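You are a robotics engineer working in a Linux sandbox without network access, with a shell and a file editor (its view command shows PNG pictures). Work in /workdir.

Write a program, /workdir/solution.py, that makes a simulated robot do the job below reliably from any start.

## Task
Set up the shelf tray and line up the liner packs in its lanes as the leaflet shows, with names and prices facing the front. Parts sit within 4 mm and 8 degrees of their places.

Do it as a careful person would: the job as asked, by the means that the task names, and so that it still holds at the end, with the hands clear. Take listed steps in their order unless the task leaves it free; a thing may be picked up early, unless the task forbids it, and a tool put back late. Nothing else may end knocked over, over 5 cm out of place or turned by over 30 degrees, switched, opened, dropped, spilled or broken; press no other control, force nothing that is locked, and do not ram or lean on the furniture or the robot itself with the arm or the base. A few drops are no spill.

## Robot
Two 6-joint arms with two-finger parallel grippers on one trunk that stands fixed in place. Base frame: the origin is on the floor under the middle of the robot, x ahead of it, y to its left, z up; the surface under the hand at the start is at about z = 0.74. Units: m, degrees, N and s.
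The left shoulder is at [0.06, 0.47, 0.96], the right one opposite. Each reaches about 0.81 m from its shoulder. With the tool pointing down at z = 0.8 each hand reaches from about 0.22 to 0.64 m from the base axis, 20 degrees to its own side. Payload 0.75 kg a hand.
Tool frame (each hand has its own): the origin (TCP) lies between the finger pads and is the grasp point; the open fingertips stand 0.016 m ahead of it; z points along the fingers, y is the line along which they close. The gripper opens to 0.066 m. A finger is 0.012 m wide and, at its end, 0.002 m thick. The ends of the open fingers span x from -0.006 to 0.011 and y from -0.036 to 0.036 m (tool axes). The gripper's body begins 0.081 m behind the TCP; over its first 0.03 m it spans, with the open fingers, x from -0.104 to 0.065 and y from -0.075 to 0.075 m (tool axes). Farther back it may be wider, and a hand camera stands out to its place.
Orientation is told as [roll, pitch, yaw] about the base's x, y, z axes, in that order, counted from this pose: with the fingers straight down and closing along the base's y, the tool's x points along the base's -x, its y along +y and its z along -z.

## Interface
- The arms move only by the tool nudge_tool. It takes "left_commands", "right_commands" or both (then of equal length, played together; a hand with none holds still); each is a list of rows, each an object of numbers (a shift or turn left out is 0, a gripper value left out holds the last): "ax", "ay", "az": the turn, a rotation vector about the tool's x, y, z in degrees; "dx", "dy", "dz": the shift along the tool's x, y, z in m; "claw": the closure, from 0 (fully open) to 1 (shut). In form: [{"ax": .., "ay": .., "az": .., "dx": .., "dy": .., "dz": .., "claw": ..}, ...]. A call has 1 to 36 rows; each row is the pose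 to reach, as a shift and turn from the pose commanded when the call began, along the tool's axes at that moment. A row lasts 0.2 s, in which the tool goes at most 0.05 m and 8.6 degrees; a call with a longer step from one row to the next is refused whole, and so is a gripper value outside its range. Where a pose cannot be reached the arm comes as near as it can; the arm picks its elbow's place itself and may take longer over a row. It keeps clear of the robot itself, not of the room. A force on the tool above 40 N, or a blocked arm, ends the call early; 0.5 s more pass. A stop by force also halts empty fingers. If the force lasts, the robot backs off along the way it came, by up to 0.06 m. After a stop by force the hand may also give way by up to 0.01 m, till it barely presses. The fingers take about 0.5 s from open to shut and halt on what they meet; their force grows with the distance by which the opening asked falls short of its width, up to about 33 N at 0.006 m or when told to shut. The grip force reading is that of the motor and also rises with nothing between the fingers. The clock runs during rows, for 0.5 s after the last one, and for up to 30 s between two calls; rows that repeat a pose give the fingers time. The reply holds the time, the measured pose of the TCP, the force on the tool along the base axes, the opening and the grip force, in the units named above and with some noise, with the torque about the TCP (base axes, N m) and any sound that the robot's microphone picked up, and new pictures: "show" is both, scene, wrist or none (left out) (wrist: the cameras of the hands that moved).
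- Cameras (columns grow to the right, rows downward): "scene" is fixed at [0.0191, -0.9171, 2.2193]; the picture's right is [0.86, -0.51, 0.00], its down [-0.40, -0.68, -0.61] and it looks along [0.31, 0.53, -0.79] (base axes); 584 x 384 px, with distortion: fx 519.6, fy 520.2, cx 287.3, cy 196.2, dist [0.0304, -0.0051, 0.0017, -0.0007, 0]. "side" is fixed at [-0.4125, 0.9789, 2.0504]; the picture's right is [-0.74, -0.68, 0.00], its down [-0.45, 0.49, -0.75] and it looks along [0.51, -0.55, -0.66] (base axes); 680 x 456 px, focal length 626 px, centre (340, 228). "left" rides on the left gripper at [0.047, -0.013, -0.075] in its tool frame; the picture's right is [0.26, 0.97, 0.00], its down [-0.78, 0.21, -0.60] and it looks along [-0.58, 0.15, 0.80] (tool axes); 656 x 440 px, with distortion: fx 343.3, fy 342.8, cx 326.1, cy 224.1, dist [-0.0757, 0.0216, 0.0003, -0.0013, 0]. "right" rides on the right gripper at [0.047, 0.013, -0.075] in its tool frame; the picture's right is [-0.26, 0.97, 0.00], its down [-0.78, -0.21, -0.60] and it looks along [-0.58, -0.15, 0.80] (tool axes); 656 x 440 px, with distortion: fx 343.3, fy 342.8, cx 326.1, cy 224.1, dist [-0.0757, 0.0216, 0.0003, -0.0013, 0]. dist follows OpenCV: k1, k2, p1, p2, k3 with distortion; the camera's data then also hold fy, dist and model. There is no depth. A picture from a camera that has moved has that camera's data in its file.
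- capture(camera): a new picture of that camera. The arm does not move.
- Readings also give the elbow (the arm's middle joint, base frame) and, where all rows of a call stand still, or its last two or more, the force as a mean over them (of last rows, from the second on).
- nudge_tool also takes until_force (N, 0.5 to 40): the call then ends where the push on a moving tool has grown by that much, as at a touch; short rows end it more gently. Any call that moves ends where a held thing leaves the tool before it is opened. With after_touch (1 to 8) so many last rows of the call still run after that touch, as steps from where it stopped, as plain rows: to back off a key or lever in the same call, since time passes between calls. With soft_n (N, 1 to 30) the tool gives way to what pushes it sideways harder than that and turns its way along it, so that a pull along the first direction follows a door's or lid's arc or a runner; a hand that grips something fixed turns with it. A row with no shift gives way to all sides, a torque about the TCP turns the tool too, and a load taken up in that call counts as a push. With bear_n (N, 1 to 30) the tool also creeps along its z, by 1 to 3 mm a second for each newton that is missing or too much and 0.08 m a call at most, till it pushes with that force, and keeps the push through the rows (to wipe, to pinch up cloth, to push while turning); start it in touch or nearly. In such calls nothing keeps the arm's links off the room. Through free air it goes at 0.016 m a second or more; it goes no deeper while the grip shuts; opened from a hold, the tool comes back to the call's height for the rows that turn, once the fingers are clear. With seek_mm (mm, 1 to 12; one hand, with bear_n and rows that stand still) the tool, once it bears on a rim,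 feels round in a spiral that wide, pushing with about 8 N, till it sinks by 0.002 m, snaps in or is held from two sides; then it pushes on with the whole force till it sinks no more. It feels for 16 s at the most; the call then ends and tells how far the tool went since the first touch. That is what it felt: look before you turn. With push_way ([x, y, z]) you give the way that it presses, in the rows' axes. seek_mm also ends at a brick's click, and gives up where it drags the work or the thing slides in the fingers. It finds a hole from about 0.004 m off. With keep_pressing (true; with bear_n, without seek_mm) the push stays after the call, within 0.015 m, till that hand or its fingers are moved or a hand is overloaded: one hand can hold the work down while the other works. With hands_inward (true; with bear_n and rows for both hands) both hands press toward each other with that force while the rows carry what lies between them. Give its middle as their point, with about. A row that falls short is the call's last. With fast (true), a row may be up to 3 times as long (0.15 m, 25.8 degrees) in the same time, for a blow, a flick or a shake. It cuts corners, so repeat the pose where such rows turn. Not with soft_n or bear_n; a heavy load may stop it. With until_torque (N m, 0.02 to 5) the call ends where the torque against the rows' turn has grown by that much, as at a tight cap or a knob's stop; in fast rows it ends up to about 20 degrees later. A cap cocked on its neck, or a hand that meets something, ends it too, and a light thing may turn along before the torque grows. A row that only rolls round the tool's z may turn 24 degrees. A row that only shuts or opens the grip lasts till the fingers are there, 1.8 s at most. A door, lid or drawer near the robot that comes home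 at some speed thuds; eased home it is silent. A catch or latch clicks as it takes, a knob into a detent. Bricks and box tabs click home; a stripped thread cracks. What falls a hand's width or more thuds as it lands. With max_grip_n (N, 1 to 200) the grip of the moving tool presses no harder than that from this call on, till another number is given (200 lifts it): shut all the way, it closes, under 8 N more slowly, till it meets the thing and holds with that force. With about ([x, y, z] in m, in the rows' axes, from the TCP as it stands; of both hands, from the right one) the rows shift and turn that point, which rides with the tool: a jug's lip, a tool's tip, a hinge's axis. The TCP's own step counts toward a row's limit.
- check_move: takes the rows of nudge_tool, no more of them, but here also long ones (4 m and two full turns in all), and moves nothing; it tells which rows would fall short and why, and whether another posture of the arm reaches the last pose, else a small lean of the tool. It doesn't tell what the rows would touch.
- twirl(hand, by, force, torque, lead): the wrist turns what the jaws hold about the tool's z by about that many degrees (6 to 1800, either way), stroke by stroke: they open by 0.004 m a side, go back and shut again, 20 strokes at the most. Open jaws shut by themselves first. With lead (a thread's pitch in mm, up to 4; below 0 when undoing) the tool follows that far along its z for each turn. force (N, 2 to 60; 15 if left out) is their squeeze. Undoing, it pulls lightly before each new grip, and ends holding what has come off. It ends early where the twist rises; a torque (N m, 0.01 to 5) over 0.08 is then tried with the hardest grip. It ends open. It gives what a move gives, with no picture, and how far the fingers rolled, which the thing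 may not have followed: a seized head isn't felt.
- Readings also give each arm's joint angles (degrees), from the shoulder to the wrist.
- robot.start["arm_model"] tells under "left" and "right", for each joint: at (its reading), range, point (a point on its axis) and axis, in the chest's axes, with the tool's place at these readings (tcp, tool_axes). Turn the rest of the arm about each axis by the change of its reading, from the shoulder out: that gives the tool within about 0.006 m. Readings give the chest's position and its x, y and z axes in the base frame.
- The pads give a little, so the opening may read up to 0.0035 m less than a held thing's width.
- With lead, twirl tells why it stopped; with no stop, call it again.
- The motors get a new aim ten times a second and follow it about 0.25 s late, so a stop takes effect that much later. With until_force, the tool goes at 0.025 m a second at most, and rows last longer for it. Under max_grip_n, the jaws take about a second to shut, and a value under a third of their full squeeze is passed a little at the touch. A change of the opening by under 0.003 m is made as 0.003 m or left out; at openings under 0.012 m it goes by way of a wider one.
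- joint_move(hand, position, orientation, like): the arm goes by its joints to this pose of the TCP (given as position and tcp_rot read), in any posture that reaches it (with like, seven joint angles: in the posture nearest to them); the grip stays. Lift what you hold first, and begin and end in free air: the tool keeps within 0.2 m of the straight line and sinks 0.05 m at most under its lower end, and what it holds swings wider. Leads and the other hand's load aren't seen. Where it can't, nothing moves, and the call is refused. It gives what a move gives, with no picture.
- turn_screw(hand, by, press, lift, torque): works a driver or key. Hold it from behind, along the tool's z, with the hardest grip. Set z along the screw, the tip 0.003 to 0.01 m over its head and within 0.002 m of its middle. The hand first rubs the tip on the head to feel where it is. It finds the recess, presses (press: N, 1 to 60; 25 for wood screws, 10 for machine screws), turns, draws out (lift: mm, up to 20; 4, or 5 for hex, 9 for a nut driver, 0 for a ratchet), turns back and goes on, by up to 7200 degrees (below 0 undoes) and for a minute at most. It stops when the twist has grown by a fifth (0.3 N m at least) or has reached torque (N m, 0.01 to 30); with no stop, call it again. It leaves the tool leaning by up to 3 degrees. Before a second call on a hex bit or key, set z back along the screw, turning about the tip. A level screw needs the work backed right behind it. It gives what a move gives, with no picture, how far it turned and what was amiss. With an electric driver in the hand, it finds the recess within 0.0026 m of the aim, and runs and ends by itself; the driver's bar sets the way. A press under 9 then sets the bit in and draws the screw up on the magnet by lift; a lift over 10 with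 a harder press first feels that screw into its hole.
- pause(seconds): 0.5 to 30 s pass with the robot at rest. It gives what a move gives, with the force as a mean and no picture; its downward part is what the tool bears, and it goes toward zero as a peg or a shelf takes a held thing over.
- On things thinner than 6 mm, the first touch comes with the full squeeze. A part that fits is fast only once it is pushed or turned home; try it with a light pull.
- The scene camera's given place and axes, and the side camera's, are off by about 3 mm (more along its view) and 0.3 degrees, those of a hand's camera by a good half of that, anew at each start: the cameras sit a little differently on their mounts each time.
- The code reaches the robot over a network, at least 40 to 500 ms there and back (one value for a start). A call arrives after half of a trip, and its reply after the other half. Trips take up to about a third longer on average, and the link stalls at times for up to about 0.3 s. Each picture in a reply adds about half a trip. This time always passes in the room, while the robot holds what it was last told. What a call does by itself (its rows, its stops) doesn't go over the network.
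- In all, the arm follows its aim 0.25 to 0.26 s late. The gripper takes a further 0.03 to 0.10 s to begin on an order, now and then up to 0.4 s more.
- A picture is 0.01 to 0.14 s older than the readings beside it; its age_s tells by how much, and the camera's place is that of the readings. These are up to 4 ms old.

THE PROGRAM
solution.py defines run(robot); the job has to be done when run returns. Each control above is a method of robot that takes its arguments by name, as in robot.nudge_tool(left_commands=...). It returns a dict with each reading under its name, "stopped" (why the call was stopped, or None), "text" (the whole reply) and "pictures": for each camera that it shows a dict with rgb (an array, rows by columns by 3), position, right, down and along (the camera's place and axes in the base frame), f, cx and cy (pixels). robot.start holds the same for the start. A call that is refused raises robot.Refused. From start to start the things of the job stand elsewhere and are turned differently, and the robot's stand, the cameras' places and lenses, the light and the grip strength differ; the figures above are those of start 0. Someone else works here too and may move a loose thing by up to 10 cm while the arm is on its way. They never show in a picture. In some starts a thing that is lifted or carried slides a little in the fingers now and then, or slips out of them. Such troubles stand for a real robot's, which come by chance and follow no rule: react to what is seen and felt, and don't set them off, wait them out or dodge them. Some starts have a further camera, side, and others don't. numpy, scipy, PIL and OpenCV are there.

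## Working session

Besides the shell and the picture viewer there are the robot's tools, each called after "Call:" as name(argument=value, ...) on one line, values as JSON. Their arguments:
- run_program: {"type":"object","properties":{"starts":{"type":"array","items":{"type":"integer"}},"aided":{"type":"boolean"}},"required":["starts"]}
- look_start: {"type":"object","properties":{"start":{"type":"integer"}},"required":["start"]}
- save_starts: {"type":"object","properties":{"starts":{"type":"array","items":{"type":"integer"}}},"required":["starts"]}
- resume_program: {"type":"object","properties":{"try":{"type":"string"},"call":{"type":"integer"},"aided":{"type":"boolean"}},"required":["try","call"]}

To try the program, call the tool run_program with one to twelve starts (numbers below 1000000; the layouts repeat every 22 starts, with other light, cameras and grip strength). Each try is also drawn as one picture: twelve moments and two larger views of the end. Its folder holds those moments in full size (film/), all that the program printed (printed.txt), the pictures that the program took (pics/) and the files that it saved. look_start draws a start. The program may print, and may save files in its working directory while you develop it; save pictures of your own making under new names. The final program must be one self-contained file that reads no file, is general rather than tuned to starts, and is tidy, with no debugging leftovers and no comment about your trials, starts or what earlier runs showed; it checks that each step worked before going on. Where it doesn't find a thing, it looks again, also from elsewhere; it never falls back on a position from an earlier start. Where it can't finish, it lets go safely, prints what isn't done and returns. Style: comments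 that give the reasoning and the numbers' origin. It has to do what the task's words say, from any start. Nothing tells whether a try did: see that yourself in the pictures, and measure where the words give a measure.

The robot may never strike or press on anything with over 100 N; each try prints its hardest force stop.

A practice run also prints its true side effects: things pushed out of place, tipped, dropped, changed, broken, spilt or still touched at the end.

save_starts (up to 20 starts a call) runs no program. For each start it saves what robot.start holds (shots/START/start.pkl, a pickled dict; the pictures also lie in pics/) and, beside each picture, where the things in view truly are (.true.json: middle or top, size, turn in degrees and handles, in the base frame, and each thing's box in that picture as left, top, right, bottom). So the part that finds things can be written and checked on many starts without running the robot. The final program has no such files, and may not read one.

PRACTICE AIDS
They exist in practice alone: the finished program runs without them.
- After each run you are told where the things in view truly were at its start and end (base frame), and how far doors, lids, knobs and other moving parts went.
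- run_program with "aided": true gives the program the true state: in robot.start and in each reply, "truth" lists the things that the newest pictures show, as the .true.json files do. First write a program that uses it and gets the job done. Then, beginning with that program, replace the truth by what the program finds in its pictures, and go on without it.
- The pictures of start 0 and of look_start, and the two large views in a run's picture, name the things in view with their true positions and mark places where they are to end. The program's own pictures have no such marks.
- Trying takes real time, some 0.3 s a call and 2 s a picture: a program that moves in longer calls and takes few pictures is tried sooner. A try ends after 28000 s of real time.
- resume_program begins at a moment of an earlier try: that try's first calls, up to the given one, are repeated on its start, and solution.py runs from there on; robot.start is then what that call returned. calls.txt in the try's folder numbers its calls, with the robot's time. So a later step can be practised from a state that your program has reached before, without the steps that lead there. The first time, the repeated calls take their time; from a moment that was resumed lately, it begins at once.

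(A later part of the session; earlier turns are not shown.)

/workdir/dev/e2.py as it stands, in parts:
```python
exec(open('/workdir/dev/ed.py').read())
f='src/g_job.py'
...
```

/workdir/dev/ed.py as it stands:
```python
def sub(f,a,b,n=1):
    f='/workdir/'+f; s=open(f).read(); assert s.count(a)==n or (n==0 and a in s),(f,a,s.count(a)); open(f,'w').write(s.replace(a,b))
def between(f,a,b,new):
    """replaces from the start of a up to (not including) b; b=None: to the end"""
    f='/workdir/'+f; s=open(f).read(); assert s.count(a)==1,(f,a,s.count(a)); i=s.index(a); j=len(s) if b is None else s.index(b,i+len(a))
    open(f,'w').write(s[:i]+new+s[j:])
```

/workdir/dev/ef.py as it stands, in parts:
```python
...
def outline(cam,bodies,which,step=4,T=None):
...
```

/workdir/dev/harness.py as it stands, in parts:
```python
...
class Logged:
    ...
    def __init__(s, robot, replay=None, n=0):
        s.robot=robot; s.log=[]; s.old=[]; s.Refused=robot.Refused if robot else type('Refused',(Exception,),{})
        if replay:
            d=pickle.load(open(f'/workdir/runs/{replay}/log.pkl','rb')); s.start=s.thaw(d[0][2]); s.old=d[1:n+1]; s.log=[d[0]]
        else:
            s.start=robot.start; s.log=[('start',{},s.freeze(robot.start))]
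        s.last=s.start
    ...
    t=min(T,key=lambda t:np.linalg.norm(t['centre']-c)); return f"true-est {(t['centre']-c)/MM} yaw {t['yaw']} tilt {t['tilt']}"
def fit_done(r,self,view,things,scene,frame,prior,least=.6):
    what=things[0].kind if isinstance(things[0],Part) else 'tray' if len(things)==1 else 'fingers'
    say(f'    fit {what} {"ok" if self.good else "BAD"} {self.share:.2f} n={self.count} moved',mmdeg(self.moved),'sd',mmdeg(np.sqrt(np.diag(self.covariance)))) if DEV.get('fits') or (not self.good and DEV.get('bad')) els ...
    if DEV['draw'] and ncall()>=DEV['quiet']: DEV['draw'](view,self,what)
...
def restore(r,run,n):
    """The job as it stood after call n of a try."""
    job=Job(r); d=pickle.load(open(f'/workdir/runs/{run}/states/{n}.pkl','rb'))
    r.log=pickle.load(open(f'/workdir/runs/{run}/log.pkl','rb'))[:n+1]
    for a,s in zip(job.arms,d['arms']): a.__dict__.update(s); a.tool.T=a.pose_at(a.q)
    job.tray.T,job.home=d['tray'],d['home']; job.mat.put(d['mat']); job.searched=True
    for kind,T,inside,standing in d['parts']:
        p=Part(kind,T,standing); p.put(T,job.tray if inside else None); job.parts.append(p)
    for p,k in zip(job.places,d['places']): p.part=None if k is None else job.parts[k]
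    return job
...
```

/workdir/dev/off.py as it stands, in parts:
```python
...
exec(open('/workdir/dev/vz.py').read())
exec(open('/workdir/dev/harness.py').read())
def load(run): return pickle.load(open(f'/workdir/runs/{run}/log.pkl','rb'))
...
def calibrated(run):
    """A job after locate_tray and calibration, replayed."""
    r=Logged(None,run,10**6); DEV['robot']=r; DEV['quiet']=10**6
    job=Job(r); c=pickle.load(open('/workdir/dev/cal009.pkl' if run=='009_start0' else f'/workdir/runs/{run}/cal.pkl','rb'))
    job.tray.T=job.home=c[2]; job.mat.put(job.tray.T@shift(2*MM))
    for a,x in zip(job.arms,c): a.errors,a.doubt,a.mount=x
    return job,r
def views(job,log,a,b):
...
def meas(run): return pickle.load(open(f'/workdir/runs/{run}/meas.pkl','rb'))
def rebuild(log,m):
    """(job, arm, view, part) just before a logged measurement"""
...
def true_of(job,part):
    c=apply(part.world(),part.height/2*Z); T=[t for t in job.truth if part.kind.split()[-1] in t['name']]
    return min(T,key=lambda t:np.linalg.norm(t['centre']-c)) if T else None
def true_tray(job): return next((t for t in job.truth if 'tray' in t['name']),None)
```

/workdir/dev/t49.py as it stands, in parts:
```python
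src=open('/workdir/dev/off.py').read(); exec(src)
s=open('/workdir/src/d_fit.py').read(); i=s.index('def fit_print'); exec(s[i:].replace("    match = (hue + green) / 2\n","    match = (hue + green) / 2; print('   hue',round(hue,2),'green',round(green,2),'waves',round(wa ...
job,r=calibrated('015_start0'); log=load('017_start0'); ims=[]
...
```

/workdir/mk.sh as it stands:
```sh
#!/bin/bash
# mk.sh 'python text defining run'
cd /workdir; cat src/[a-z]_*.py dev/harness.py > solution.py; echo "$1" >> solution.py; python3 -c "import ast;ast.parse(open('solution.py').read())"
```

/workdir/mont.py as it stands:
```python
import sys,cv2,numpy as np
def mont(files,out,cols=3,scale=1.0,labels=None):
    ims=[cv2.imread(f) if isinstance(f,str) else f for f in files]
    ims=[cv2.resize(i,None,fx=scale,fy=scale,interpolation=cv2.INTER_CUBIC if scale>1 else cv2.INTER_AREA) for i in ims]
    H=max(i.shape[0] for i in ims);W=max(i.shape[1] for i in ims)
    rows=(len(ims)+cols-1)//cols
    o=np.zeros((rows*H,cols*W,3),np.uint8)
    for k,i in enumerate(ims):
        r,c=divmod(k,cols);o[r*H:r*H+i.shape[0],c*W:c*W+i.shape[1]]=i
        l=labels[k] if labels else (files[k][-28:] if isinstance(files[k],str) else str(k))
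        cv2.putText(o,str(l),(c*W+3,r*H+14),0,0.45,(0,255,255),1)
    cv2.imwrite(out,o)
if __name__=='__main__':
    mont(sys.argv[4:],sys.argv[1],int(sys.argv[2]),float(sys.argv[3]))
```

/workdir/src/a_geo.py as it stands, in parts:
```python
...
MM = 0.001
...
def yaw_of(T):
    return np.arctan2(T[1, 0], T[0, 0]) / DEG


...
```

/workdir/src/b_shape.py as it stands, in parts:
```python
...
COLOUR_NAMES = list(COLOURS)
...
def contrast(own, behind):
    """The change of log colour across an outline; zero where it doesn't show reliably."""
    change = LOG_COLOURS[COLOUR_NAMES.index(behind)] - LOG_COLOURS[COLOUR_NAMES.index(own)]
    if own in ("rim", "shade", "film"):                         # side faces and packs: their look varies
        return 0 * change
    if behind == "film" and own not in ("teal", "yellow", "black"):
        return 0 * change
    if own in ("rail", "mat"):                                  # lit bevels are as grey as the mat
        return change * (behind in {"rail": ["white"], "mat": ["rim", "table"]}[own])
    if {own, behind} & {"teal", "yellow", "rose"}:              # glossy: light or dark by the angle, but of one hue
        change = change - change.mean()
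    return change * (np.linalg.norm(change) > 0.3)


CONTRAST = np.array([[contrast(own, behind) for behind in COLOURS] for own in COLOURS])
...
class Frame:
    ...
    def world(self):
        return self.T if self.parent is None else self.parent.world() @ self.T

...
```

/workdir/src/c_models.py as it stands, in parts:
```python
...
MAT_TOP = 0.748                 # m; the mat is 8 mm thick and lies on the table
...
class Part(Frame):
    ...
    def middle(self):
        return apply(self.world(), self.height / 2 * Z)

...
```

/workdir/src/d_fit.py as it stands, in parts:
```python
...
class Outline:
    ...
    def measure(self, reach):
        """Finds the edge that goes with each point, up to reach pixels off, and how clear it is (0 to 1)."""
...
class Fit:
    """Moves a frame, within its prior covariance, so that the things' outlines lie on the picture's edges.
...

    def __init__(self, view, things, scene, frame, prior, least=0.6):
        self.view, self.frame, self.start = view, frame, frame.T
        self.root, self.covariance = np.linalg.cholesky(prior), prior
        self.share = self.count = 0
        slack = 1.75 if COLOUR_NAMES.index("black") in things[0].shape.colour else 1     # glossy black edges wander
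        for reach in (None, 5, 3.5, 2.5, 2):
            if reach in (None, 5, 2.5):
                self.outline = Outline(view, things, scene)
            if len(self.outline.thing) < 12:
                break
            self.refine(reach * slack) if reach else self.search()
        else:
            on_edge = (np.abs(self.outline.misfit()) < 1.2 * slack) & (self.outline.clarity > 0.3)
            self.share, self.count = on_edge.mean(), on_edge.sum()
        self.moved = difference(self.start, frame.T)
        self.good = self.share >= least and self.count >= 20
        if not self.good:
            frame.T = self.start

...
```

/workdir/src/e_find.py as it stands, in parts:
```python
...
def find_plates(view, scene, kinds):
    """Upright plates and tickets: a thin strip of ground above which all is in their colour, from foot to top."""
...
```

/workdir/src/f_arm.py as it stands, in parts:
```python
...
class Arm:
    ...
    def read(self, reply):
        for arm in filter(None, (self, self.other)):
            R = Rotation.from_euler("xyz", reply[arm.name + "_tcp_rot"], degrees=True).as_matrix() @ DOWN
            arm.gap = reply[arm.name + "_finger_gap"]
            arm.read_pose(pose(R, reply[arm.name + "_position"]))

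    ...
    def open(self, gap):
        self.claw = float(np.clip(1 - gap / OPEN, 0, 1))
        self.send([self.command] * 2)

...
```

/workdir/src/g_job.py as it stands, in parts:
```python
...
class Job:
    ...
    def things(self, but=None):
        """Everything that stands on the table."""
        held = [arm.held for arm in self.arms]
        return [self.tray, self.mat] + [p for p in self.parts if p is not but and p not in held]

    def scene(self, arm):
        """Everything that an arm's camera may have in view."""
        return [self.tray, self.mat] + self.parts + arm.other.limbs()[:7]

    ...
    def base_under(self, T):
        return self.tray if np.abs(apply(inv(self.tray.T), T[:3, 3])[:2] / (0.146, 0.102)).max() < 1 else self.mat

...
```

Call:
resume_program(try="022_start3", call=281, aided=true)

```text
start 3: the program ran to its end; ended at 1318 s after 231 calls; force stops 1, the hardest at 40 N; side effects: none; picture: runs/025_start3/film.png
truly, at the start (base frame, m): lane divider middle [0.588, -0.16, 0.769], turned -90.0 degrees; lane divider middle [0.588, -0.21, 0.769], turned -90.0 degrees; lane divider middle [0.588, -0.26, 0.769], turned -90.0 degrees; tall back plate middle [0.588, -0.314, 0.783], turned 0.0 degrees; low front fence middle [0.588, -0.37, 0.767], turned 0.0 degrees; plain liner pack middle [0.658, 0.375, 0.778], turned -86.0 degrees; plain liner pack middle [0.658, 0.165, 0.778], turned -86.0 degrees; plain liner pack middle [0.553, 0.27, 0.778], turned -90.0 degrees; plain liner pack middle [0.448, 0.27, 0.778], turned -93.0 degrees; price ticket middle [0.418, -0.31, 0.766], turned -90.0 degrees; rose liner pack middle [0.658, 0.27, 0.778], turned -96.0 degrees; rose liner pack middle [0.553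, 0.375, 0.778], turned -92.0 degrees; rose liner pack middle [0.552, 0.145, 0.778], turned 173.0 degrees; rose liner pack middle [0.448, 0.165, 0.778], turned -96.0 degrees; price ticket middle [0.418, -0.2, 0.766], turned -90.0 degrees; shelf tray middle [0.55, 0.0, 0.757], turned -90.0 degrees
truly, at the end (base frame, m): lane divider middle [0.438, 0.088, 0.775], turned -90.0 degrees; lane divider middle [0.438, -0.001, 0.775], turned -90.0 degrees; lane divider middle [0.437, -0.088, 0.775], turned -90.0 degrees; tall back plate middle [0.569, 0.001, 0.789], turned 90.0 degrees; low front fence middle [0.588, -0.37, 0.767], turned 0.0 degrees; plain liner pack middle [0.468, 0.045, 0.784], turned -90.0 degrees; plain liner pack middle [0.708, 0.183, 0.773], turned -103.0 degrees; plain liner pack middle [0.526, 0.044, 0.784], turned -90.0 degrees; plain liner pack middle [0.409, 0.045, 0.784], turned -90.0 degrees; price ticket middle [0.418, -0.31, 0.766], turned -90.0 degrees; rose liner pack middle [0.658, 0.27, 0.778], turned -96.0 degrees; rose liner pack middle [0.553, 0.375, 0.778], turned -92.0 degrees; rose liner pack middle [0.552, 0.145, 0.778], turned 172.0 degrees; rose liner pack middle [0.448, 0.165, 0.778], turned -96.0 degrees; price ticket middle [0.418, -0.2, 0.766], turned -90.0 degrees; shelf tray middle [0.43, 0.0, 0.757], turned -90.0 degrees
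 its limit at 40 N (the readings are from after the stop); the commanded pose is now the measured one
[418] cannot tilt
[420] DROPPED 1 35
[420] FORGET plain pack[660,166,829,-84] held
[424] new packs [('plain pack[678,194,774,-102]', 1, 'true-est [ 1.  -4.7 -0.5] yaw -103.0 tilt 85')]
[424] survey -> 15 missing []
[424] grasp L plain pack[387,279,765,-96] tip [-4.6  6.6 29.5] tilt 90 lean -90 cam -0.0
[436]  put at [-26.2 254.8  35.7] tip [-4.1  7.  29.5] tilt 90 lean -90 cam 0.0
[439]    measure l False plain pack[404,258,870,-115] held true-est [-0.   1.5 -1.7] yaw -167.0 tilt 93
[451]   released plain pack[404,271,784,-12] true-est [-0.  -5.5 -1.5] yaw -25.0 tilt 87
[451] grasp L plain pack[404,271,784,-12] tip [-6.9  0.  33.5] tilt 60 lean 0 cam -0.9
[460]  put at [ 48.5 389.6  -1.3] tip [-5.5 -0.  33. ] tilt 60 lean 0 cam -0.9
[462]    measure l False plain pack[477,394,832,-90] held true-est [-0.8 -4.5 -1.5] yaw -90.0 tilt 4
[472]   released plain pack[479,393,748,-90] true-est [ 0.  -4.6  0.5] yaw -90.0 tilt 0
[472] grasp L plain pack[479,393,748,-90] tip [ 0.  0. 39.] tilt 0 lean 0 cam 0.0
[482]  put at [-33.4  44.2   5.5] tip [ 0.8 -0.  39.1] tilt 0 lean 0 cam -0.0
[497]   released plain pack[395,49,754,-89] true-est [ 1.  -3.8  0.8] yaw -89.0 tilt 0
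[497] grasp L plain pack[395,49,754,-89] tip [ 0.  0. 50.] tilt 0 lean 0 cam 0.0
[512]   released plain pack[408,49,753,-90] true-est [ 0.9 -3.6  1.1] yaw -90.0 tilt 0
[512] DONE plain pack [-0.9  0.9 -0.3 -0.  -0.1  0.4] TRUE [-0.8  0.4  1. ] yaw -90.0 tilt 0 t 1317.3
[512] FREE HANDS after Stuck('the plain pack is out of reach')
[512] FREE HANDS after Stuck('the plain pack is out of reach')
[512] FREE HANDS after Stuck('the plain pack is out of reach')
Traceback (most recent call last):
  File "solution.py", line 1941, in dev_run
    try: main(r)
         ~~~~^^^
  File "solution.py", line 2015, in main
    job.insist(job.fill,place)
    ~~~~~~~~~~^^^^^^^^^^^^^^^^
  File "solution.py", line 1798, in insist
    raise trouble
  File "solution.py", line 1794, in insist
    return action(*arguments)
  File "solution.py", line 1913, in g
    r=f(self,*a,**k)
  File "solution.py", line 1913, in g
    r=f(self,*a,**k)
  File "solution.py", line 1813, in fill
    self.carry(*self.next_leg(place))
                ~~~~~~~~~~~~~^^^^^^^
  File "solution.py", line 1553, in next_leg
    raise Stuck(f"the {place.kind} is out of reach")
<run_path>.Stuck: the plain pack is out of reach
calls 512 time 1317.3 cpu 31
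```

```bash
cd /workdir; head -40 runs/025_start3/printed.txt | cut -c1-220
```

```text
[281] grasp L plain pack[446,273,749,-93] tip [ 0.  0. 39.] tilt 24 lean -0 cam 0.4
[295] DROPPED 0 -18
[295] FORGET plain pack[440,275,833,-93] held
[299] new packs []
[303] new packs [('plain pack[387,279,765,-96]', 2, 'true-est [ 3.8 -5.6  3.5] yaw -95.0 tilt 104')]
[303] survey -> 15 missing []
[303] grasp L plain pack[553,273,749,-90] tip [ 0.  0. 39.] tilt 24 lean -0 cam 0.4
[313]  put at [85.  44.2  5.5] tip [-0.4  0.  38.1] tilt 24 lean 0 cam 0.4
[324]   released plain pack[516,48,754,-89] true-est [ 0.5 -4.2  0.9] yaw -89.0 tilt 0
[324] grasp L plain pack[516,48,754,-89] tip [ 0.  0. 50.] tilt 30 lean -0 cam 0.5
[343]   released plain pack[524,49,754,-90] true-est [ 0.5 -4.6  1. ] yaw -90.0 tilt 0
[343] DONE plain pack [-0.4 -1.2 -0.5 -0.1 -0.2 -0. ] TRUE [ 0.2 -2.   1. ] yaw -90.0 tilt 0 t 918.5
[343] grasp L plain pack[659,379,748,-86] tip [ 0.   0.  32.4] tilt 0 lean 15 cam 0.0
[354] cannot tilt
[356] DROPPED 0 -22
[356] FORGET plain pack[660,380,832,-86] held
[360] new packs [('plain pack[658,377,748,-84]', 0, 'true-est [ 0.5 -2.4  0.5] yaw -86.0 tilt 0')]
[360] survey -> 15 missing []
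[360] grasp L plain pack[658,377,748,-84] tip [ 0.  0. 39.] tilt 30 lean -0 cam 0.5
[372]  put at [25.8 44.2  5.5] tip [-0.4  0.  40. ] tilt 30 lean 0 cam 0.5
[387]   released plain pack[454,48,753,-90] true-est [ 1.  -3.9  1.1] yaw -90.0 tilt 0
[387] grasp L plain pack[454,48,753,-90] tip [ 0.  0. 50.] tilt 12 lean -0 cam 0.2
[405]   released plain pack[467,49,754,-90] true-est [ 0.6 -3.6  1. ] yaw -90.0 tilt 0
[405] DONE plain pack [-0.5  0.9 -0.2 -0.1 -0.2 -0.4] TRUE [-0.8  0.2  1. ] yaw -90.0 tilt 0 t 1060.4
[405] grasp L plain pack[659,168,747,-85] tip [ 0.   0.  32.4] tilt 24 lean 14 cam -0.4
  !! call 409 stopped: stopped in row 6 (left hand): the force on the tool passed its limit at 40 N (the readings are from after the stop); the commanded pose is now the measured one
[418] cannot tilt
[420] DROPPED 1 35
[420] FORGET plain pack[660,166,829,-84] held
[424] new packs [('plain pack[678,194,774,-102]', 1, 'true-est [ 1.  -4.7 -0.5] yaw -103.0 tilt 85')]
[424] survey -> 15 missing []
[424] grasp L plain pack[387,279,765,-96] tip [-4.6  6.6 29.5] tilt 90 lean -90 cam -0.0
[436]  put at [-26.2 254.8  35.7] tip [-4.1  7.  29.5] tilt 90 lean -90 cam 0.0
[439]    measure l False plain pack[404,258,870,-115] held true-est [-0.   1.5 -1.7] yaw -167.0 tilt 93
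[451]   released plain pack[404,271,784,-12] true-est [-0.  -5.5 -1.5] yaw -25.0 tilt 87
[451] grasp L plain pack[404,271,784,-12] tip [-6.9  0.  33.5] tilt 60 lean 0 cam -0.9
[460]  put at [ 48.5 389.6  -1.3] tip [-5.5 -0.  33. ] tilt 60 lean 0 cam -0.9
[462]    measure l False plain pack[477,394,832,-90] held true-est [-0.8 -4.5 -1.5] yaw -90.0 tilt 4
[472]   released plain pack[479,393,748,-90] true-est [ 0.  -4.6  0.5] yaw -90.0 tilt 0
[472] grasp L plain pack[479,393,748,-90] tip [ 0.  0. 39.] tilt 0 lean 0 cam 0.0
```

```bash
cd /workdir; cat dev/t54.py; grep -h "ticket" runs/022_start[234]/printed.txt | cut -c1-200 | head -70
```

```text
exec(open('/workdir/dev/off.py').read())
np.set_printoptions(precision=1)
for run in sys.argv[1:]:
    log=load(run);M=meas(run);print(run)
    for i,m in enumerate(M):
        if m['part'] is None: continue
        kind,T,tag,_=m['before']['parts'][m['part']]
        if tag not in(0,1) or 'pack' in kind: continue
        a=m['before']['arms'][tag];T0=true_pose(1-2*tag,a['q'],a['errors'])@T
        P=min([p for pl in leaflet_steps(Frame(m['tray'])) for p in pl.poses()],key=lambda p:np.linalg.norm(difference(p,m['T'])*(1,1,.2,.01,.01,.1)))
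        tr=log[m['call']][2]['truth']; tray=next((t for t in tr if 'tray' in t['name']),None)
        c=apply(m['T'],KINDS[kind][2]*MM/2*Z); t=min(tr,key=lambda t:np.linalg.norm(t['centre']-c))
        e=P[:3,:3].T@(c-m['tray'][:3,3]+m['tray'][2,3]*Z-(np.array(t['centre'])-np.r_[tray['centre'][:2],0]))/MM if tray else ''
        print(' ',m['call'],kind,'LR'[tag],'q3 %.0f'%a['q'][2],m['ok'],'before',mmdeg(difference(P,T0)),'after',mmdeg(difference(P,m['T'])),'est-true',e)
[90]     fit rose ticket BAD 0.00 n=0 moved [0. 0. 0. 0. 0. 0.] sd [9.3 5.  0.2 1.  0.1 5.8]
[90]     fit plain ticket BAD 0.70 n=26 moved [ 4.2 -2.8 -0.   0.1 -0.   3.6] sd [0.7 0.7 0.2 1.  0.1 1.3]
[90]     fit plain ticket BAD 0.00 n=0 moved [0. 0. 0. 0. 0. 0.] sd [10.5  3.   0.2  1.   0.1  5.6]
[90]     fit plain ticket BAD 0.00 n=0 moved [0. 0. 0. 0. 0. 0.] sd [9.2 4.8 0.2 1.  0.1 9.2]
[90]     fit plain ticket BAD 0.69 n=24 moved [-0.  -0.1 -0.   0.   0.  -2.3] sd [8.7 0.7 0.2 1.  0.1 1. ]
[93]     fit rose ticket BAD 0.00 n=0 moved [0. 0. 0. 0. 0. 0.] sd [11.4  5.1  0.2  1.   0.1  5.5]
[93]     fit rose ticket BAD 0.00 n=0 moved [0. 0. 0. 0. 0. 0.] sd [13.   5.5  0.2  1.   0.1  5.3]
[93]     fit rose ticket BAD 0.00 n=0 moved [0. 0. 0. 0. 0. 0.] sd [15.   5.9  0.2  1.   0.1  5. ]
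[93]     fit plain ticket BAD 0.20 n=9 moved [ 0.1  3.7  0.  -0.1 -0.   4.8] sd [11.6  0.9  0.2  1.   0.1  2. ]
[93]     fit plain ticket BAD 0.26 n=12 moved [ 0.   3.3  0.  -0.1 -0.   3.9] sd [13.3  0.7  0.2  1.   0.1  1.1]
[93]     fit plain ticket BAD 0.50 n=13 moved [-0.  -4.2 -0.   0.1 -0.   1.8] sd [5.  0.7 0.2 1.  0.1 1. ]
[93]     fit plain ticket BAD 0.33 n=11 moved [-0.1  5.3  0.  -0.2  0.  -0.9] sd [4.  0.9 0.2 1.  0.1 2.4]
[93]     fit plain ticket BAD 0.23 n=3 moved [ 0.1 -0.2 -0.   0.  -0.   1.5] sd [12.   2.   0.2  1.   0.1  8. ]
[96]     fit plain ticket BAD 0.07 n=2 moved [-0.3 -1.3 -0.   0.   0.  -1.6] sd [9.9 2.9 0.2 1.  0.1 8.3]
[99]     fit plain ticket BAD 1.00 n=15 moved [ 0.  -0.5 -0.   0.  -0.   0.1] sd [6.  0.7 0.2 1.  0.1 1.1]
[99]     fit plain ticket BAD 0.68 n=17 moved [-0.  -1.2 -0.   0.  -0.   8.9] sd [12.   0.9  0.2  1.   0.1  2.2]
[99]     fit plain ticket BAD 0.72 n=18 moved [-0.  -0.7 -0.   0.  -0.   5.8] sd [10.5  0.9  0.2  1.   0.1  2.2]
[102]     fit plain ticket BAD 0.43 n=6 moved [ 1.7 -1.5 -0.   0.   0.  -4.1] sd [1.1 1.2 0.2 1.  0.1 3.4]
[102]     fit plain ticket BAD 0.65 n=33 moved [-0.3 -4.8 -0.   0.1 -0.   3. ] sd [1.4 0.6 0.2 1.  0.1 0.5]
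[102]     fit plain ticket BAD 0.43 n=6 moved [ 2.5 -1.9 -0.   0.   0.  -5.5] sd [1.1 1.2 0.2 1.  0.1 3.4]
[102]     fit plain ticket BAD 0.75 n=18 moved [-0.   5.   0.  -0.1  0.  -6.2] sd [5.1 0.7 0.2 1.  0.1 1.7]
[105]     fit plain ticket BAD 0.65 n=11 moved [ 0.1 -1.  -0.   0.   0.  -9.1] sd [11.4  0.8  0.2  1.   0.1  2.5]
[105]     fit plain ticket BAD 0.00 n=0 moved [ 0.1  7.  -0.  -0.1  0.  11.9] sd [9.4 0.9 0.2 1.  0.1 2.9]
[105]     fit plain ticket BAD 0.62 n=38 moved [ 1.8 -6.6 -0.   0.1  0.  -1.2] sd [2.4 0.6 0.2 1.  0.1 0.4]
[105]     fit plain ticket BAD 0.75 n=12 moved [ 0.  -0.8 -0.   0.   0.  -8.6] sd [9.9 0.9 0.2 1.  0.1 2.4]
[686] grasp R plain ticket[419,-307,748,-90] tip [ 0.  0. 22.] tilt -24 lean 0 cam 0.4
[711]   released plain ticket[418,47,753,-90] true-est [-3.1 -4.2  0.8] yaw -90.0 tilt 0
[711] DONE plain ticket [-0.2  0.7 -0.   1.2  0.  -0.1] TRUE [-0.8 -0.2  0.5] yaw -90.0 tilt 0 t 1668.1
[711] grasp R rose ticket[419,-197,748,-90] tip [ 0.  0. 22.] tilt -6 lean 0 cam 0.1
[735]     fit rose ticket BAD 0.85 n=11 moved [ 0.3 -0.5 -0.3 -0.  -0.4  0. ] sd [1.8 0.8 1.6 1.1 1.9 0.5]
[735]     fit rose ticket BAD 0.77 n=10 moved [ 2.2 -0.1 -0.8  0.  -3.8  0. ] sd [3.6 1.1 3.2 1.2 6.3 0.5]
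[735]    measure l False rose ticket[418,-41,755,-91] held true-est [-3.2 -4.1  0.5] yaw -90.0 tilt 0
[739]     fit rose ticket BAD 0.00 n=0 moved [ 0.2  0.2  0.  -0.7 -0.  -0.1] sd [2.  3.  0.5 4.  0.2 0.7]
[739]     fit rose ticket BAD 0.77 n=10 moved [-0.1 -0.  -0.1 -0.2 -0.2 -0.2] sd [1.8 1.  1.9 2.3 3.8 0.5]
[739]    measure l False rose ticket[417,-41,753,-90]  true-est [-2.4 -5.1  1. ] yaw -90.0 tilt 0
[741]   released rose ticket[417,-41,753,-90] true-est [-2.3 -5.1  1. ] yaw -90.0 tilt 0
[741] DONE rose ticket [ 0.1  0.1  0.  -0.4 -0.  -0.2] TRUE [-0.2 -0.2  0.5] yaw -90.0 tilt 0 t 1729.9
[768] INSPECT plain ticket True [-0.5  0.4 -0.  -0.   0.  -0.2] TRUE [-0.8 -0.2  0.5] yaw -90.0 tilt 0
[768] INSPECT rose ticket True [-1.2 -0.2 -0.   3.3 -0.  -0. ] TRUE [-0.2 -0.2  0.5] yaw -90.0 tilt 0
[70]     fit rose ticket BAD 0.00 n=0 moved [0. 0. 0. 0. 0. 0.] sd [6.9 5.4 0.2 1.  0.1 8.3]
[70]     fit rose ticket BAD 0.00 n=0 moved [0. 0. 0. 0. 0. 0.] sd [9.4 7.2 0.2 1.  0.1 5.8]
[70]     fit rose ticket BAD 0.00 n=0 moved [0. 0. 0. 0. 0. 0.] sd [4.9 6.2 0.2 1.  0.1 7.7]
[70]     fit plain ticket BAD 0.00 n=0 moved [0. 0. 0. 0. 0. 0.] sd [6.1 5.  0.2 1.  0.1 6.4]
[72]     fit rose ticket BAD 0.00 n=0 moved [0. 0. 0. 0. 0. 0.] sd [9.1 5.2 0.2 1.  0.1 5.9]
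[72]     fit rose ticket BAD 0.00 n=0 moved [0. 0. 0. 0. 0. 0.] sd [10.8  5.7  0.2  1.   0.1  5.6]
[72]     fit rose ticket BAD 0.00 n=0 moved [0. 0. 0. 0. 0. 0.] sd [11.9  6.1  0.2  1.   0.1  5.4]
[72]     fit plain ticket BAD 0.32 n=14 moved [-0.1  3.5  0.  -0.1 -0.  17.5] sd [11.1  0.8  0.2  1.   0.1  2.2]
[72]     fit plain ticket BAD 0.39 n=13 moved [3.4 0.  0.  0.  0.  0. ] sd [1.3 0.7 0.2 1.  0.1 1.4]
[75]     fit plain ticket BAD 0.00 n=0 moved [0. 0. 0. 0. 0. 0.] sd [12.   3.5  0.2  1.   0.1 10.5]
[75]     fit plain ticket BAD 0.67 n=43 moved [-0.  -2.8 -0.   0.  -0.   1.6] sd [5.8 0.6 0.2 1.  0.1 0.4]
[77]     fit plain ticket BAD 0.95 n=18 moved [-0.3 -2.  -0.   0.  -0.   7.4] sd [12.3  1.   0.2  1.   0.1  2.1]
[79]     fit plain ticket BAD 0.00 n=0 moved [-0.2 -1.1 -0.   0.   0.  -1.7] sd [8.5 3.1 0.2 1.  0.1 6.9]
[79]     fit plain ticket BAD 0.50 n=9 moved [-0.   3.8  0.  -0.1  0.  -2.4] sd [9.7 1.  0.2 1.  0.1 3. ]
[79]     fit plain ticket BAD 0.00 n=0 moved [ 1.5 -8.2  0.   0.1  0.   1.3] sd [6.  6.1 0.2 1.  0.1 8. ]
[90]     fit rose ticket BAD 0.56 n=9 moved [-6.2  0.4  0.  -0.1 -0.   0.3] sd [3.  1.1 0.2 1.  0.1 0.9]
[90]     fit rose ticket BAD 0.53 n=9 moved [-3.9 -0.8  0.  -0.  -0.   1.6] sd [2.6 1.  0.2 1.  0.1 0.8]
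[773] grasp R plain ticket[416,-309,748,-90] tip [ 0.  0. 22.] tilt -24 lean 0 cam 0.4
[804]     fit plain ticket BAD 1.00 n=18 moved [-0.1 -0.2 -0.3  0.1 -0.2  0. ] sd [1.8 0.9 1.6 1.2 1.7 0.5]
[808]   released plain ticket[413,46,754,-90] true-est [ 0.5 -3.3  0.4] yaw -90.0 tilt 0
[808] DONE plain ticket [ 0.3  0.8  0.   1.1  0.  -0. ] TRUE [-0.8  0.8  0.5] yaw -90.0 tilt 0 t 2023.2
[808] grasp R rose ticket[416,-197,748,-90] tip [ 0.  0. 22.] tilt 0 lean 0 cam 0.0
[823]     fit rose ticket BAD 0.00 n=0 moved [0. 0. 0. 0. 0. 0.] sd [2.2 1.3 2.  1.2 2.  0.5]
[823]     fit rose ticket BAD 0.00 n=0 moved [0. 0. 0. 0. 0. 0.] sd [ 7.5  1.3  6.   1.2 10.   0.5]
[823]    measure l False rose ticket[412,-41,791,-90] held true-est [ 1.8 -4.  -0.4] yaw -90.0 tilt 0
[825]     fit rose ticket BAD 0.00 n=0 moved [0. 0. 0. 0. 0. 0.] sd [2.2 1.3 2.  1.2 2.  0.5]
[825]     fit rose ticket BAD 0.00 n=0 moved [0. 0. 0. 0. 0. 0.] sd [ 7.5  1.3  6.   1.2 10.   0.5]
[825]    measure l False rose ticket[413,-41,792,-90] held true-est [ 1.4 -4.5  0.2] yaw -90.0 tilt 0
[827]     fit rose ticket BAD 1.00 n=14 moved [-0.2  0.4  0.5  0.1 -0.1  0. ] sd [1.2 0.9 1.3 1.1 1.5 0.5]
[827]     fit rose ticket BAD 1.00 n=14 moved [-0.6  0.1  1.1  0.  -0.3  0. ] sd [1.5 1.2 1.9 1.2 2.4 0.5]
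[827]    measure l False rose ticket[413,-40,792,-90] held true-est [ 1.2 -4.6 -0.2] yaw -90.0 tilt 0
```

```bash
cd /workdir; cat > /tmp/e.py <<'EOF'
exec(open('/workdir/dev/ed.py').read())
f='src/d_fit.py'
sub(f,'''    def __init__(self, view, things, scene, frame, prior, least=0.6):''','''    def __init__(self, view, things, scene, frame, prior, least=0.6, fewest=20):''')
sub(f,'''            if len(self.outline.thing) < 12:
''','''            if len(self.outline.thing) < 10:
''')
sub(f,'''        self.good = self.share >= least and self.count >= 20
''','''        self.good = self.share >= least and self.count >= fewest
''')
sub('dev/harness.py','prior,least=.6):','prior,least=.6,fewest=20):')
EOF
python3 /tmp/e.py; cat > dev/t66.py <<'EOF'
exec(open('/workdir/dev/off.py').read())
np.set_printoptions(precision=1)
F0=Fit.__init__;rec=[]
def F(self,*a,**k):
    k['fewest']=10;F0(self,*a,**k);rec.append('%.2f/%d'%(self.share,self.count))
Fit.__init__=F
for run in sys.argv[1:]:
    log=load(run);M=meas(run);print(run)
    for i,m in enumerate(M):
        if m['part'] is None or 'ticket' not in m['before']['parts'][m['part']][0]: continue
        job,arm,v,P=rebuild(log,m);rec.clear();t=true_of(job,P);tray=true_tray(job)
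        def err():
            if not t: return ''
            return ((P.middle()-job.tray.T[:3,3])-(np.array(t['centre'])-np.r_[tray['centre'][:2],MAT_TOP]))/MM if tray and job.base_under(P.world()) is job.tray else (P.middle()-t['centre'])/MM
        e0=err();ok=job.measure(v,arm,P)
        print(' ',m['call'],P.kind,'held' if P is arm.other.held else '    ','z %.0f'%((P.world()[2,3]-MAT_TOP)/MM),m['ok'],ok,rec,e0,err())
EOF
python3 dev/t66.py 022_start2 022_start3 022_start4 019_start0
```

```text
022_start2
  690 plain ticket      z 0 True True ['1.00/82'] [1.3 2.8 0. ] [2.6 3.7 0. ]
  702 plain ticket held z 36 True True ['0.89/31'] [ 1.7 -0.7 -0.3] [ 1.  -0.8 -1.1]
  707 plain ticket held z 5 True True ['0.95/20'] [ 0.5 -0.6 -1. ] [ 0.4 -0.4 -1.2]
  711 plain ticket      z 5 True True ['0.93/27'] [ 0.3 -0.4 -0.6] [ 0.6 -0.1 -0.3]
  715 rose ticket      z -0 True True ['1.00/39'] [1.4 2.7 0. ] [ 3.  4. -0.]
  728 rose ticket held z 41 True True ['0.96/23'] [ 1.1 -0.7 -0.2] [ 0.4 -1.  -0.3]
  735 rose ticket held z 7 False True ['0.85/11'] [ 0.9 -0.8 -0.2] [ 0.4 -1.  -0.6]
  739 rose ticket      z 5 False True ['0.77/10'] [ 0.   0.2 -0.6] [-0.1  0.7 -0.2]
  741 rose ticket      z 5 True True ['0.95/21'] [ 0.1  0.2 -0.7] [ 0.1  0.4 -0.2]
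  766 plain ticket      z 5 True True ['0.91/64'] [ 0.6 -0.3 -0.7] [ 0.7 -0.  -0.5]
  768 rose ticket      z 5 True True ['0.78/25'] [ 0.3  0.1 -0.7] [-1.1  1.3 -0.5]
022_start3
  777 plain ticket      z 0 True True ['0.90/73'] [-3.1  1.5  0. ] [-2.2  2.7  0. ]
  788 plain ticket held z 41 True True ['0.97/29'] [0.3 0.3 0.3] [ 0.3  0.4 -0.1]
  794 plain ticket held z 15 True True ['0.97/35'] [-0.1 -0.3 -0.2] [-0.1 -0.4  0.2]
  800 plain ticket held z 14 True True ['0.95/35'] [0.4 0.4 0.1] [0.4 0.2 0.4]
  804 plain ticket held z 7 True True ['1.00/18'] [-0.1  0.3  0.8] [-0.3  0.4  0.5]
  808 plain ticket      z 6 True True ['0.96/27'] [-0.5  0.2 -0.6] [-0.1 -0.1 -0.6]
  812 rose ticket      z -0 True True ['1.00/38'] [-2.6  3.4  0. ] [-1.7  3.8 -0. ]
  823 rose ticket held z 44 False True ['1.00/11'] [-1.6  0.9  0.2] [-0.9  1.6  0.4]
  825 rose ticket held z 44 False False ['0.00/0', '0.00/0'] [-0.8  0.6 -0.4] [-0.8  0.6 -0.4]
  827 rose ticket held z 45 False True ['1.00/14'] [-0.9  0.8 -0. ] [-0.5  1.1  0.5]
  834 rose ticket held z 7 False False ['0.00/0', '0.00/0'] [-0.5 -0.3 -0.4] [-0.5 -0.3 -0.4]
  838 rose ticket      z 6 False True ['1.00/16'] [ 0.1 -0.9 -0.5] [ 0.8 -1.2 -0.6]
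  840 rose ticket      z 6 False True ['0.94/16'] [ 0.  -0.6 -0.6] [ 0.6 -0.7 -0.7]
  842 rose ticket      z 6 False True ['1.00/18'] [-0.  -0.6 -0.6] [ 0.7 -1.1 -0.7]
  844 rose ticket      z 6 True True ['1.00/21'] [-0.  -0.5 -0.5] [-0.2 -0.9 -0.7]
  869 plain ticket      z 6 True True ['0.99/68'] [-0.1 -0.4 -0.5] [ 0.2 -0.4 -0.8]
  871 rose ticket      z 5 True True ['0.78/25'] [-0.2 -0.9 -0.6] [-1.2  0.4 -0.9]
022_start4
  707 plain ticket      z 0 False False ['0.58/47'] [ 2.4 -1.3  0. ] [ 2.4 -1.3  0. ]
  709 plain ticket      z 0 False False ['0.57/46'] [ 2.4 -1.3  0. ] [ 2.4 -1.3  0. ]
  711 plain ticket      z 0 False False ['0.51/27'] [ 2.4 -1.3  0. ] [ 2.4 -1.3  0. ]
  715 plain ticket      z 0 True True ['0.65/52'] [ 3.5 -1.6  0. ] [3.7 0.3 0. ]
  726 plain ticket held z 37 True True ['0.86/25'] [-1.2 -1.1  1.2] [-0.9 -0.7  0.9]
  730 plain ticket held z 6 False True ['1.00/15'] [-0.8 -0.3  0.4] [-1.4 -0.4 -0.2]
  734 plain ticket      z 5 True True ['0.93/28'] [-0.8 -0.1 -0.6] [-1.4 -0.1 -0.3]
  737 plain ticket      z 6 True True ['0.90/43'] [-1.4 -0.4 -0.6] [-1.3 -0.9 -0.3]
  751 plain ticket held z 41 True True ['0.96/22'] [-0.6 -1.1 -0.4] [-0.9 -0.8 -0.7]
  754 plain ticket held z 5 False True ['0.88/14'] [-1.  -1.5 -0.3] [-1.3 -1.5 -0.6]
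  758 plain ticket      z 6 True True ['0.93/25'] [-0.8 -0.7 -0.6] [-1.  -0.6 -0.4]
  761 rose ticket      z 0 True True ['1.00/38'] [2.9 0.4 0. ] [3.3 0.8 0. ]
  773 rose ticket held z 40 True True ['0.95/21'] [-0.9 -0.5  1. ] [-0.6 -0.5  1.5]
  779 rose ticket held z 8 False True ['0.92/12'] [-0.6 -0.5  0.9] [-0.6 -0.7  1.1]
  783 rose ticket      z 5 False True ['1.00/12'] [-0.8 -1.2 -0.6] [-0.7 -0.7 -0.5]
  785 rose ticket      z 5 True True ['0.95/20'] [-0.8 -1.2 -0.6] [-0.8 -0.7 -0.5]
  810 plain ticket      z 5 True True ['0.85/60'] [-1.1 -1.1 -0.7] [-0.7 -0.8 -0.8]
  812 rose ticket      z 5 True True ['0.71/20'] [-0.5 -1.5 -1.3] [-0.8 -1.1 -1. ]Traceback (most recent call last):
  File "/workdir/dev/t66.py", line 8, in <module>
    log=load(run);M=meas(run);print(run)
                    ~~~~^^^^^
  File "<string>", line 68, in meas
FileNotFoundError: [Errno 2] No such file or directory: '/workdir/runs/019_start0/meas.pkl'
```

```bash
cd /workdir; ls runs/022_start4/fits | grep -E "^0(707|709|711|715|812|810)"; cat dev/mont.py; python3 - <<'EOF'
import cv2,glob,numpy as np
fs=[f for n in('0707','0709','0711','0715','0810','0812') for f in sorted(glob.glob(f'/workdir/runs/022_start4/fits/{n}*ticket.jpg'))[:1]]
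ims=[]
for f in fs:
    im=cv2.imread(f);m=((im[...,1]>220)&(im[...,0]<60)&(im[...,2]<60));m[:60]=0
    ys,xs=np.nonzero(m);cx,cy=int(np.median(xs)),int(np.median(ys));cx=np.clip(cx,90,565);cy=np.clip(cy,80,360)
    ims.append(cv2.resize(im[cy-80:cy+80,cx-90:cx+90],None,fx=3,fy=3,interpolation=cv2.INTER_CUBIC))
cv2.imwrite('/workdir/v/a.png',np.vstack([np.hstack(ims[:3]),np.hstack(ims[3:])]))
EOF
```

```text
0707_192_plainticket.jpg
0709_193_plainticket.jpg
0711_194_plainticket.jpg
0715_198_plainticket.jpg
0810_240_tray.jpg
0810_241_plainticket.jpg
0812_242_tray.jpg
0812_243_roseticket.jpgcat: dev/mont.py: No such file or directory
```

View /workdir/v/a.png

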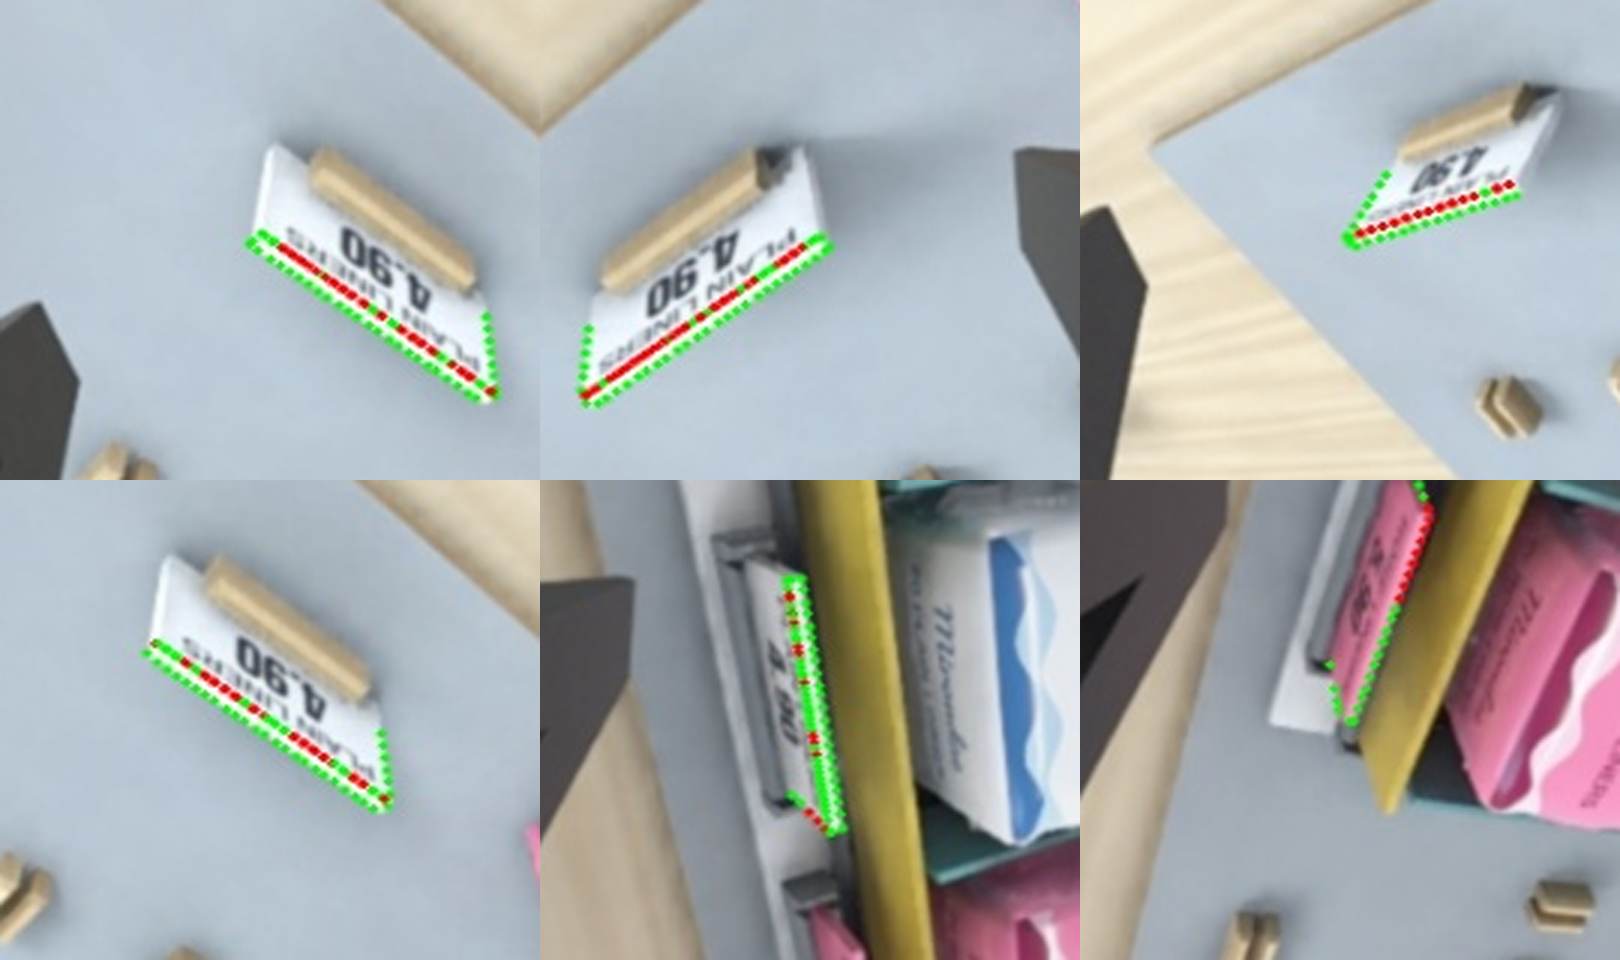

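```bash
cd /workdir; cat > dev/t67.py <<'EOF'
exec(open('/workdir/dev/off.py').read())
np.set_printoptions(precision=1)
F0=Fit.__init__;C0=CONTRAST.copy();C1=CONTRAST.copy();w,p=COLOUR_NAMES.index('white'),COLOUR_NAMES.index('plain');C1[w,p]=C1[p,w]=0
few=[20]
def F(self,*a,**k):
    k['fewest']=few[0];F0(self,*a,**k)
Fit.__init__=F
for run in sys.argv[1:]:
    log=load(run);job,r=calibrated(run);n=int(min(int(f[:-4]) for f in os.listdir(f'/workdir/runs/{run}/states')));print(run,n)
    for k,arm,v in views(job,log,n-45,n+1):
        if arm.name!='right' : continue
        out=[]
        for C,f in((C0,20),(C1,20),(C1,12)):
            CONTRAST[:]=C;few[0]=f
            P=find_plates(v,job.scene(arm),['plain ticket','rose ticket'])
            out.append([(q.kind[:4],min((q.middle()-t['centre'] for t in log[k][2]['truth'] if 'ticket' in t['name']),key=np.linalg.norm,default=np.ones(3))[:2]/MM,round(yaw_of(q.T))) for q in P])
        if any(out): print(' ',k,*[str(o).replace('array','') for o in out],sep=' | ')
EOF
python3 dev/t67.py 022_start1 022_start2 022_start3 022_start4 022_start5 022_start6
```

```text
022_start1 105
  | 63 | [('rose', ([1.4, 0.6]), -90), ('plai', ([1.2, 0.6]), -90)] | [('rose', ([1.4, 0.6]), -90), ('plai', ([1.2, 0.6]), -90)] | [('rose', ([1.4, 0.6]), -90), ('plai', ([1.2, 0.6]), -90)]
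  | 65 | [('rose', ([2.3, 0.7]), -90)] | [('rose', ([2.3, 0.7]), -90)] | [('rose', ([2.3, 0.7]), -90)]
  | 105 | [('rose', ([ 1.1, -0.3]), -90), ('plai', ([ 1.1, -0.1]), -90)] | [('rose', ([ 1.1, -0.3]), -90), ('plai', ([ 1. , -0.1]), -90)] | [('rose', ([ 1.1, -0.3]), -90), ('plai', ([ 1. , -0.1]), -90)]
022_start2 105
  | 62 | [('rose', ([1.9, 2.8]), -90), ('plai', ([1.9, 3.4]), -90)] | [('rose', ([1.9, 2.8]), -90), ('plai', ([2. , 3.4]), -90)] | [('rose', ([1.9, 2.8]), -90), ('plai', ([2. , 3.4]), -90)]
  | 64 | [('rose', ([2.8, 3.7]), -90)] | [('rose', ([2.8, 3.7]), -90)] | [('rose', ([2.8, 3.7]), -90)]
  | 105 | [('rose', ([1.3, 2.7]), -90), ('plai', ([1.3, 2.8]), -90)] | [('rose', ([1.3, 2.7]), -90), ('plai', ([1.4, 2.8]), -90)] | [('rose', ([1.3, 2.7]), -90), ('plai', ([1.4, 2.8]), -90)]
022_start3 92
  | 63 | [('plai', ([-1.6,  3.2]), -90)] | [('plai', ([-1.7,  3.2]), -90)] | [('rose', ([-1.7,  2.8]), -90), ('plai', ([-1.7,  3.2]), -90)]
  | 65 | [('rose', ([-1.5,  3.5]), -90)] | [('rose', ([-1.5,  3.5]), -90)] | [('rose', ([-1.5,  3.5]), -90)]
  | 82 | [('plai', ([-2.1,  1.5]), -90)] | [('plai', ([-1.9,  1.6]), -90)] | [('plai', ([-1.9,  1.6]), -90)]
  | 90 | [('plai', ([-2.3,  2.5]), -90)] | [] | [('rose', ([-2.3,  0.8]), -90), ('plai', ([-1.9,  2.4]), -90)]
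  | 92 | [('rose', ([-1.6,  3.4]), -90)] | [('rose', ([-1.6,  3.4]), -90)] | [('rose', ([-1.6,  3.4]), -90)]
022_start4 71
  | 62 | [('rose', ([3.9, 0.4]), -90)] | [('rose', ([3.9, 0.4]), -90), ('plai', ([4. , 0.6]), -90)] | [('rose', ([3.9, 0.4]), -90), ('plai', ([4. , 0.6]), -90)]
  | 71 | [('plai', ([ 3.4, -1.3]), -90)] | [] | [('plai', ([4.3, 0.1]), -90)]
022_start5 68
  | 68 | [('rose', ([-7.7, -1.6]), -90), ('plai', ([-7.7, -1.7]), -90)] | [('rose', ([-7.7, -1.6]), -90), ('plai', ([-7.7, -1.6]), -90)] | [('rose', ([-7.7, -1.6]), -90), ('plai', ([-7.7, -1.6]), -90)]
022_start6 64
  | 24 | [('rose', ([-9. ,  5.3]), -90)] | [('rose', ([-9. ,  5.3]), -90)] | [('rose', ([-9. ,  5.3]), -90)]
  | 64 | [('rose', ([-8.3,  5.2]), -90), ('plai', ([-8.4,  5. ]), -90)] | [('rose', ([-8.3,  5.2]), -90), ('plai', ([-8.6,  5. ]), -90)] | [('rose', ([-8.3,  5.2]), -90), ('plai', ([-8.6,  5. ]), -90)]
```

```bash
cd /workdir; cat > /tmp/e.py <<'EOF'
exec(open('/workdir/dev/ed.py').read())
f='src/d_fit.py'
sub(f,'''prior, least=0.6, fewest=20):''','''prior, least=0.6):''')
sub(f,'''        self.good = self.share >= least and self.count >= fewest
''','''        self.good = self.share >= least and self.count >= (12 if things[0].shape.half.max() < 0.03 else 20)     # tickets are small
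''')
sub('dev/harness.py','prior,least=.6,fewest=20):','prior,least=.6):')
sub('src/b_shape.py','''    if behind == "film" and own not in ("teal", "yellow", "black"):
''','''    if behind == "film" and own not in ("teal", "yellow", "black") or {own, behind} == {"white", "plain"}:
''')
EOF
python3 /tmp/e.py; ./mk.sh 'def run(robot): dev_run(robot,main,draw=save_fit,bad=1)'; rm -rf old/src_026; cp -r src old/src_026
```

```text
(no output)
```

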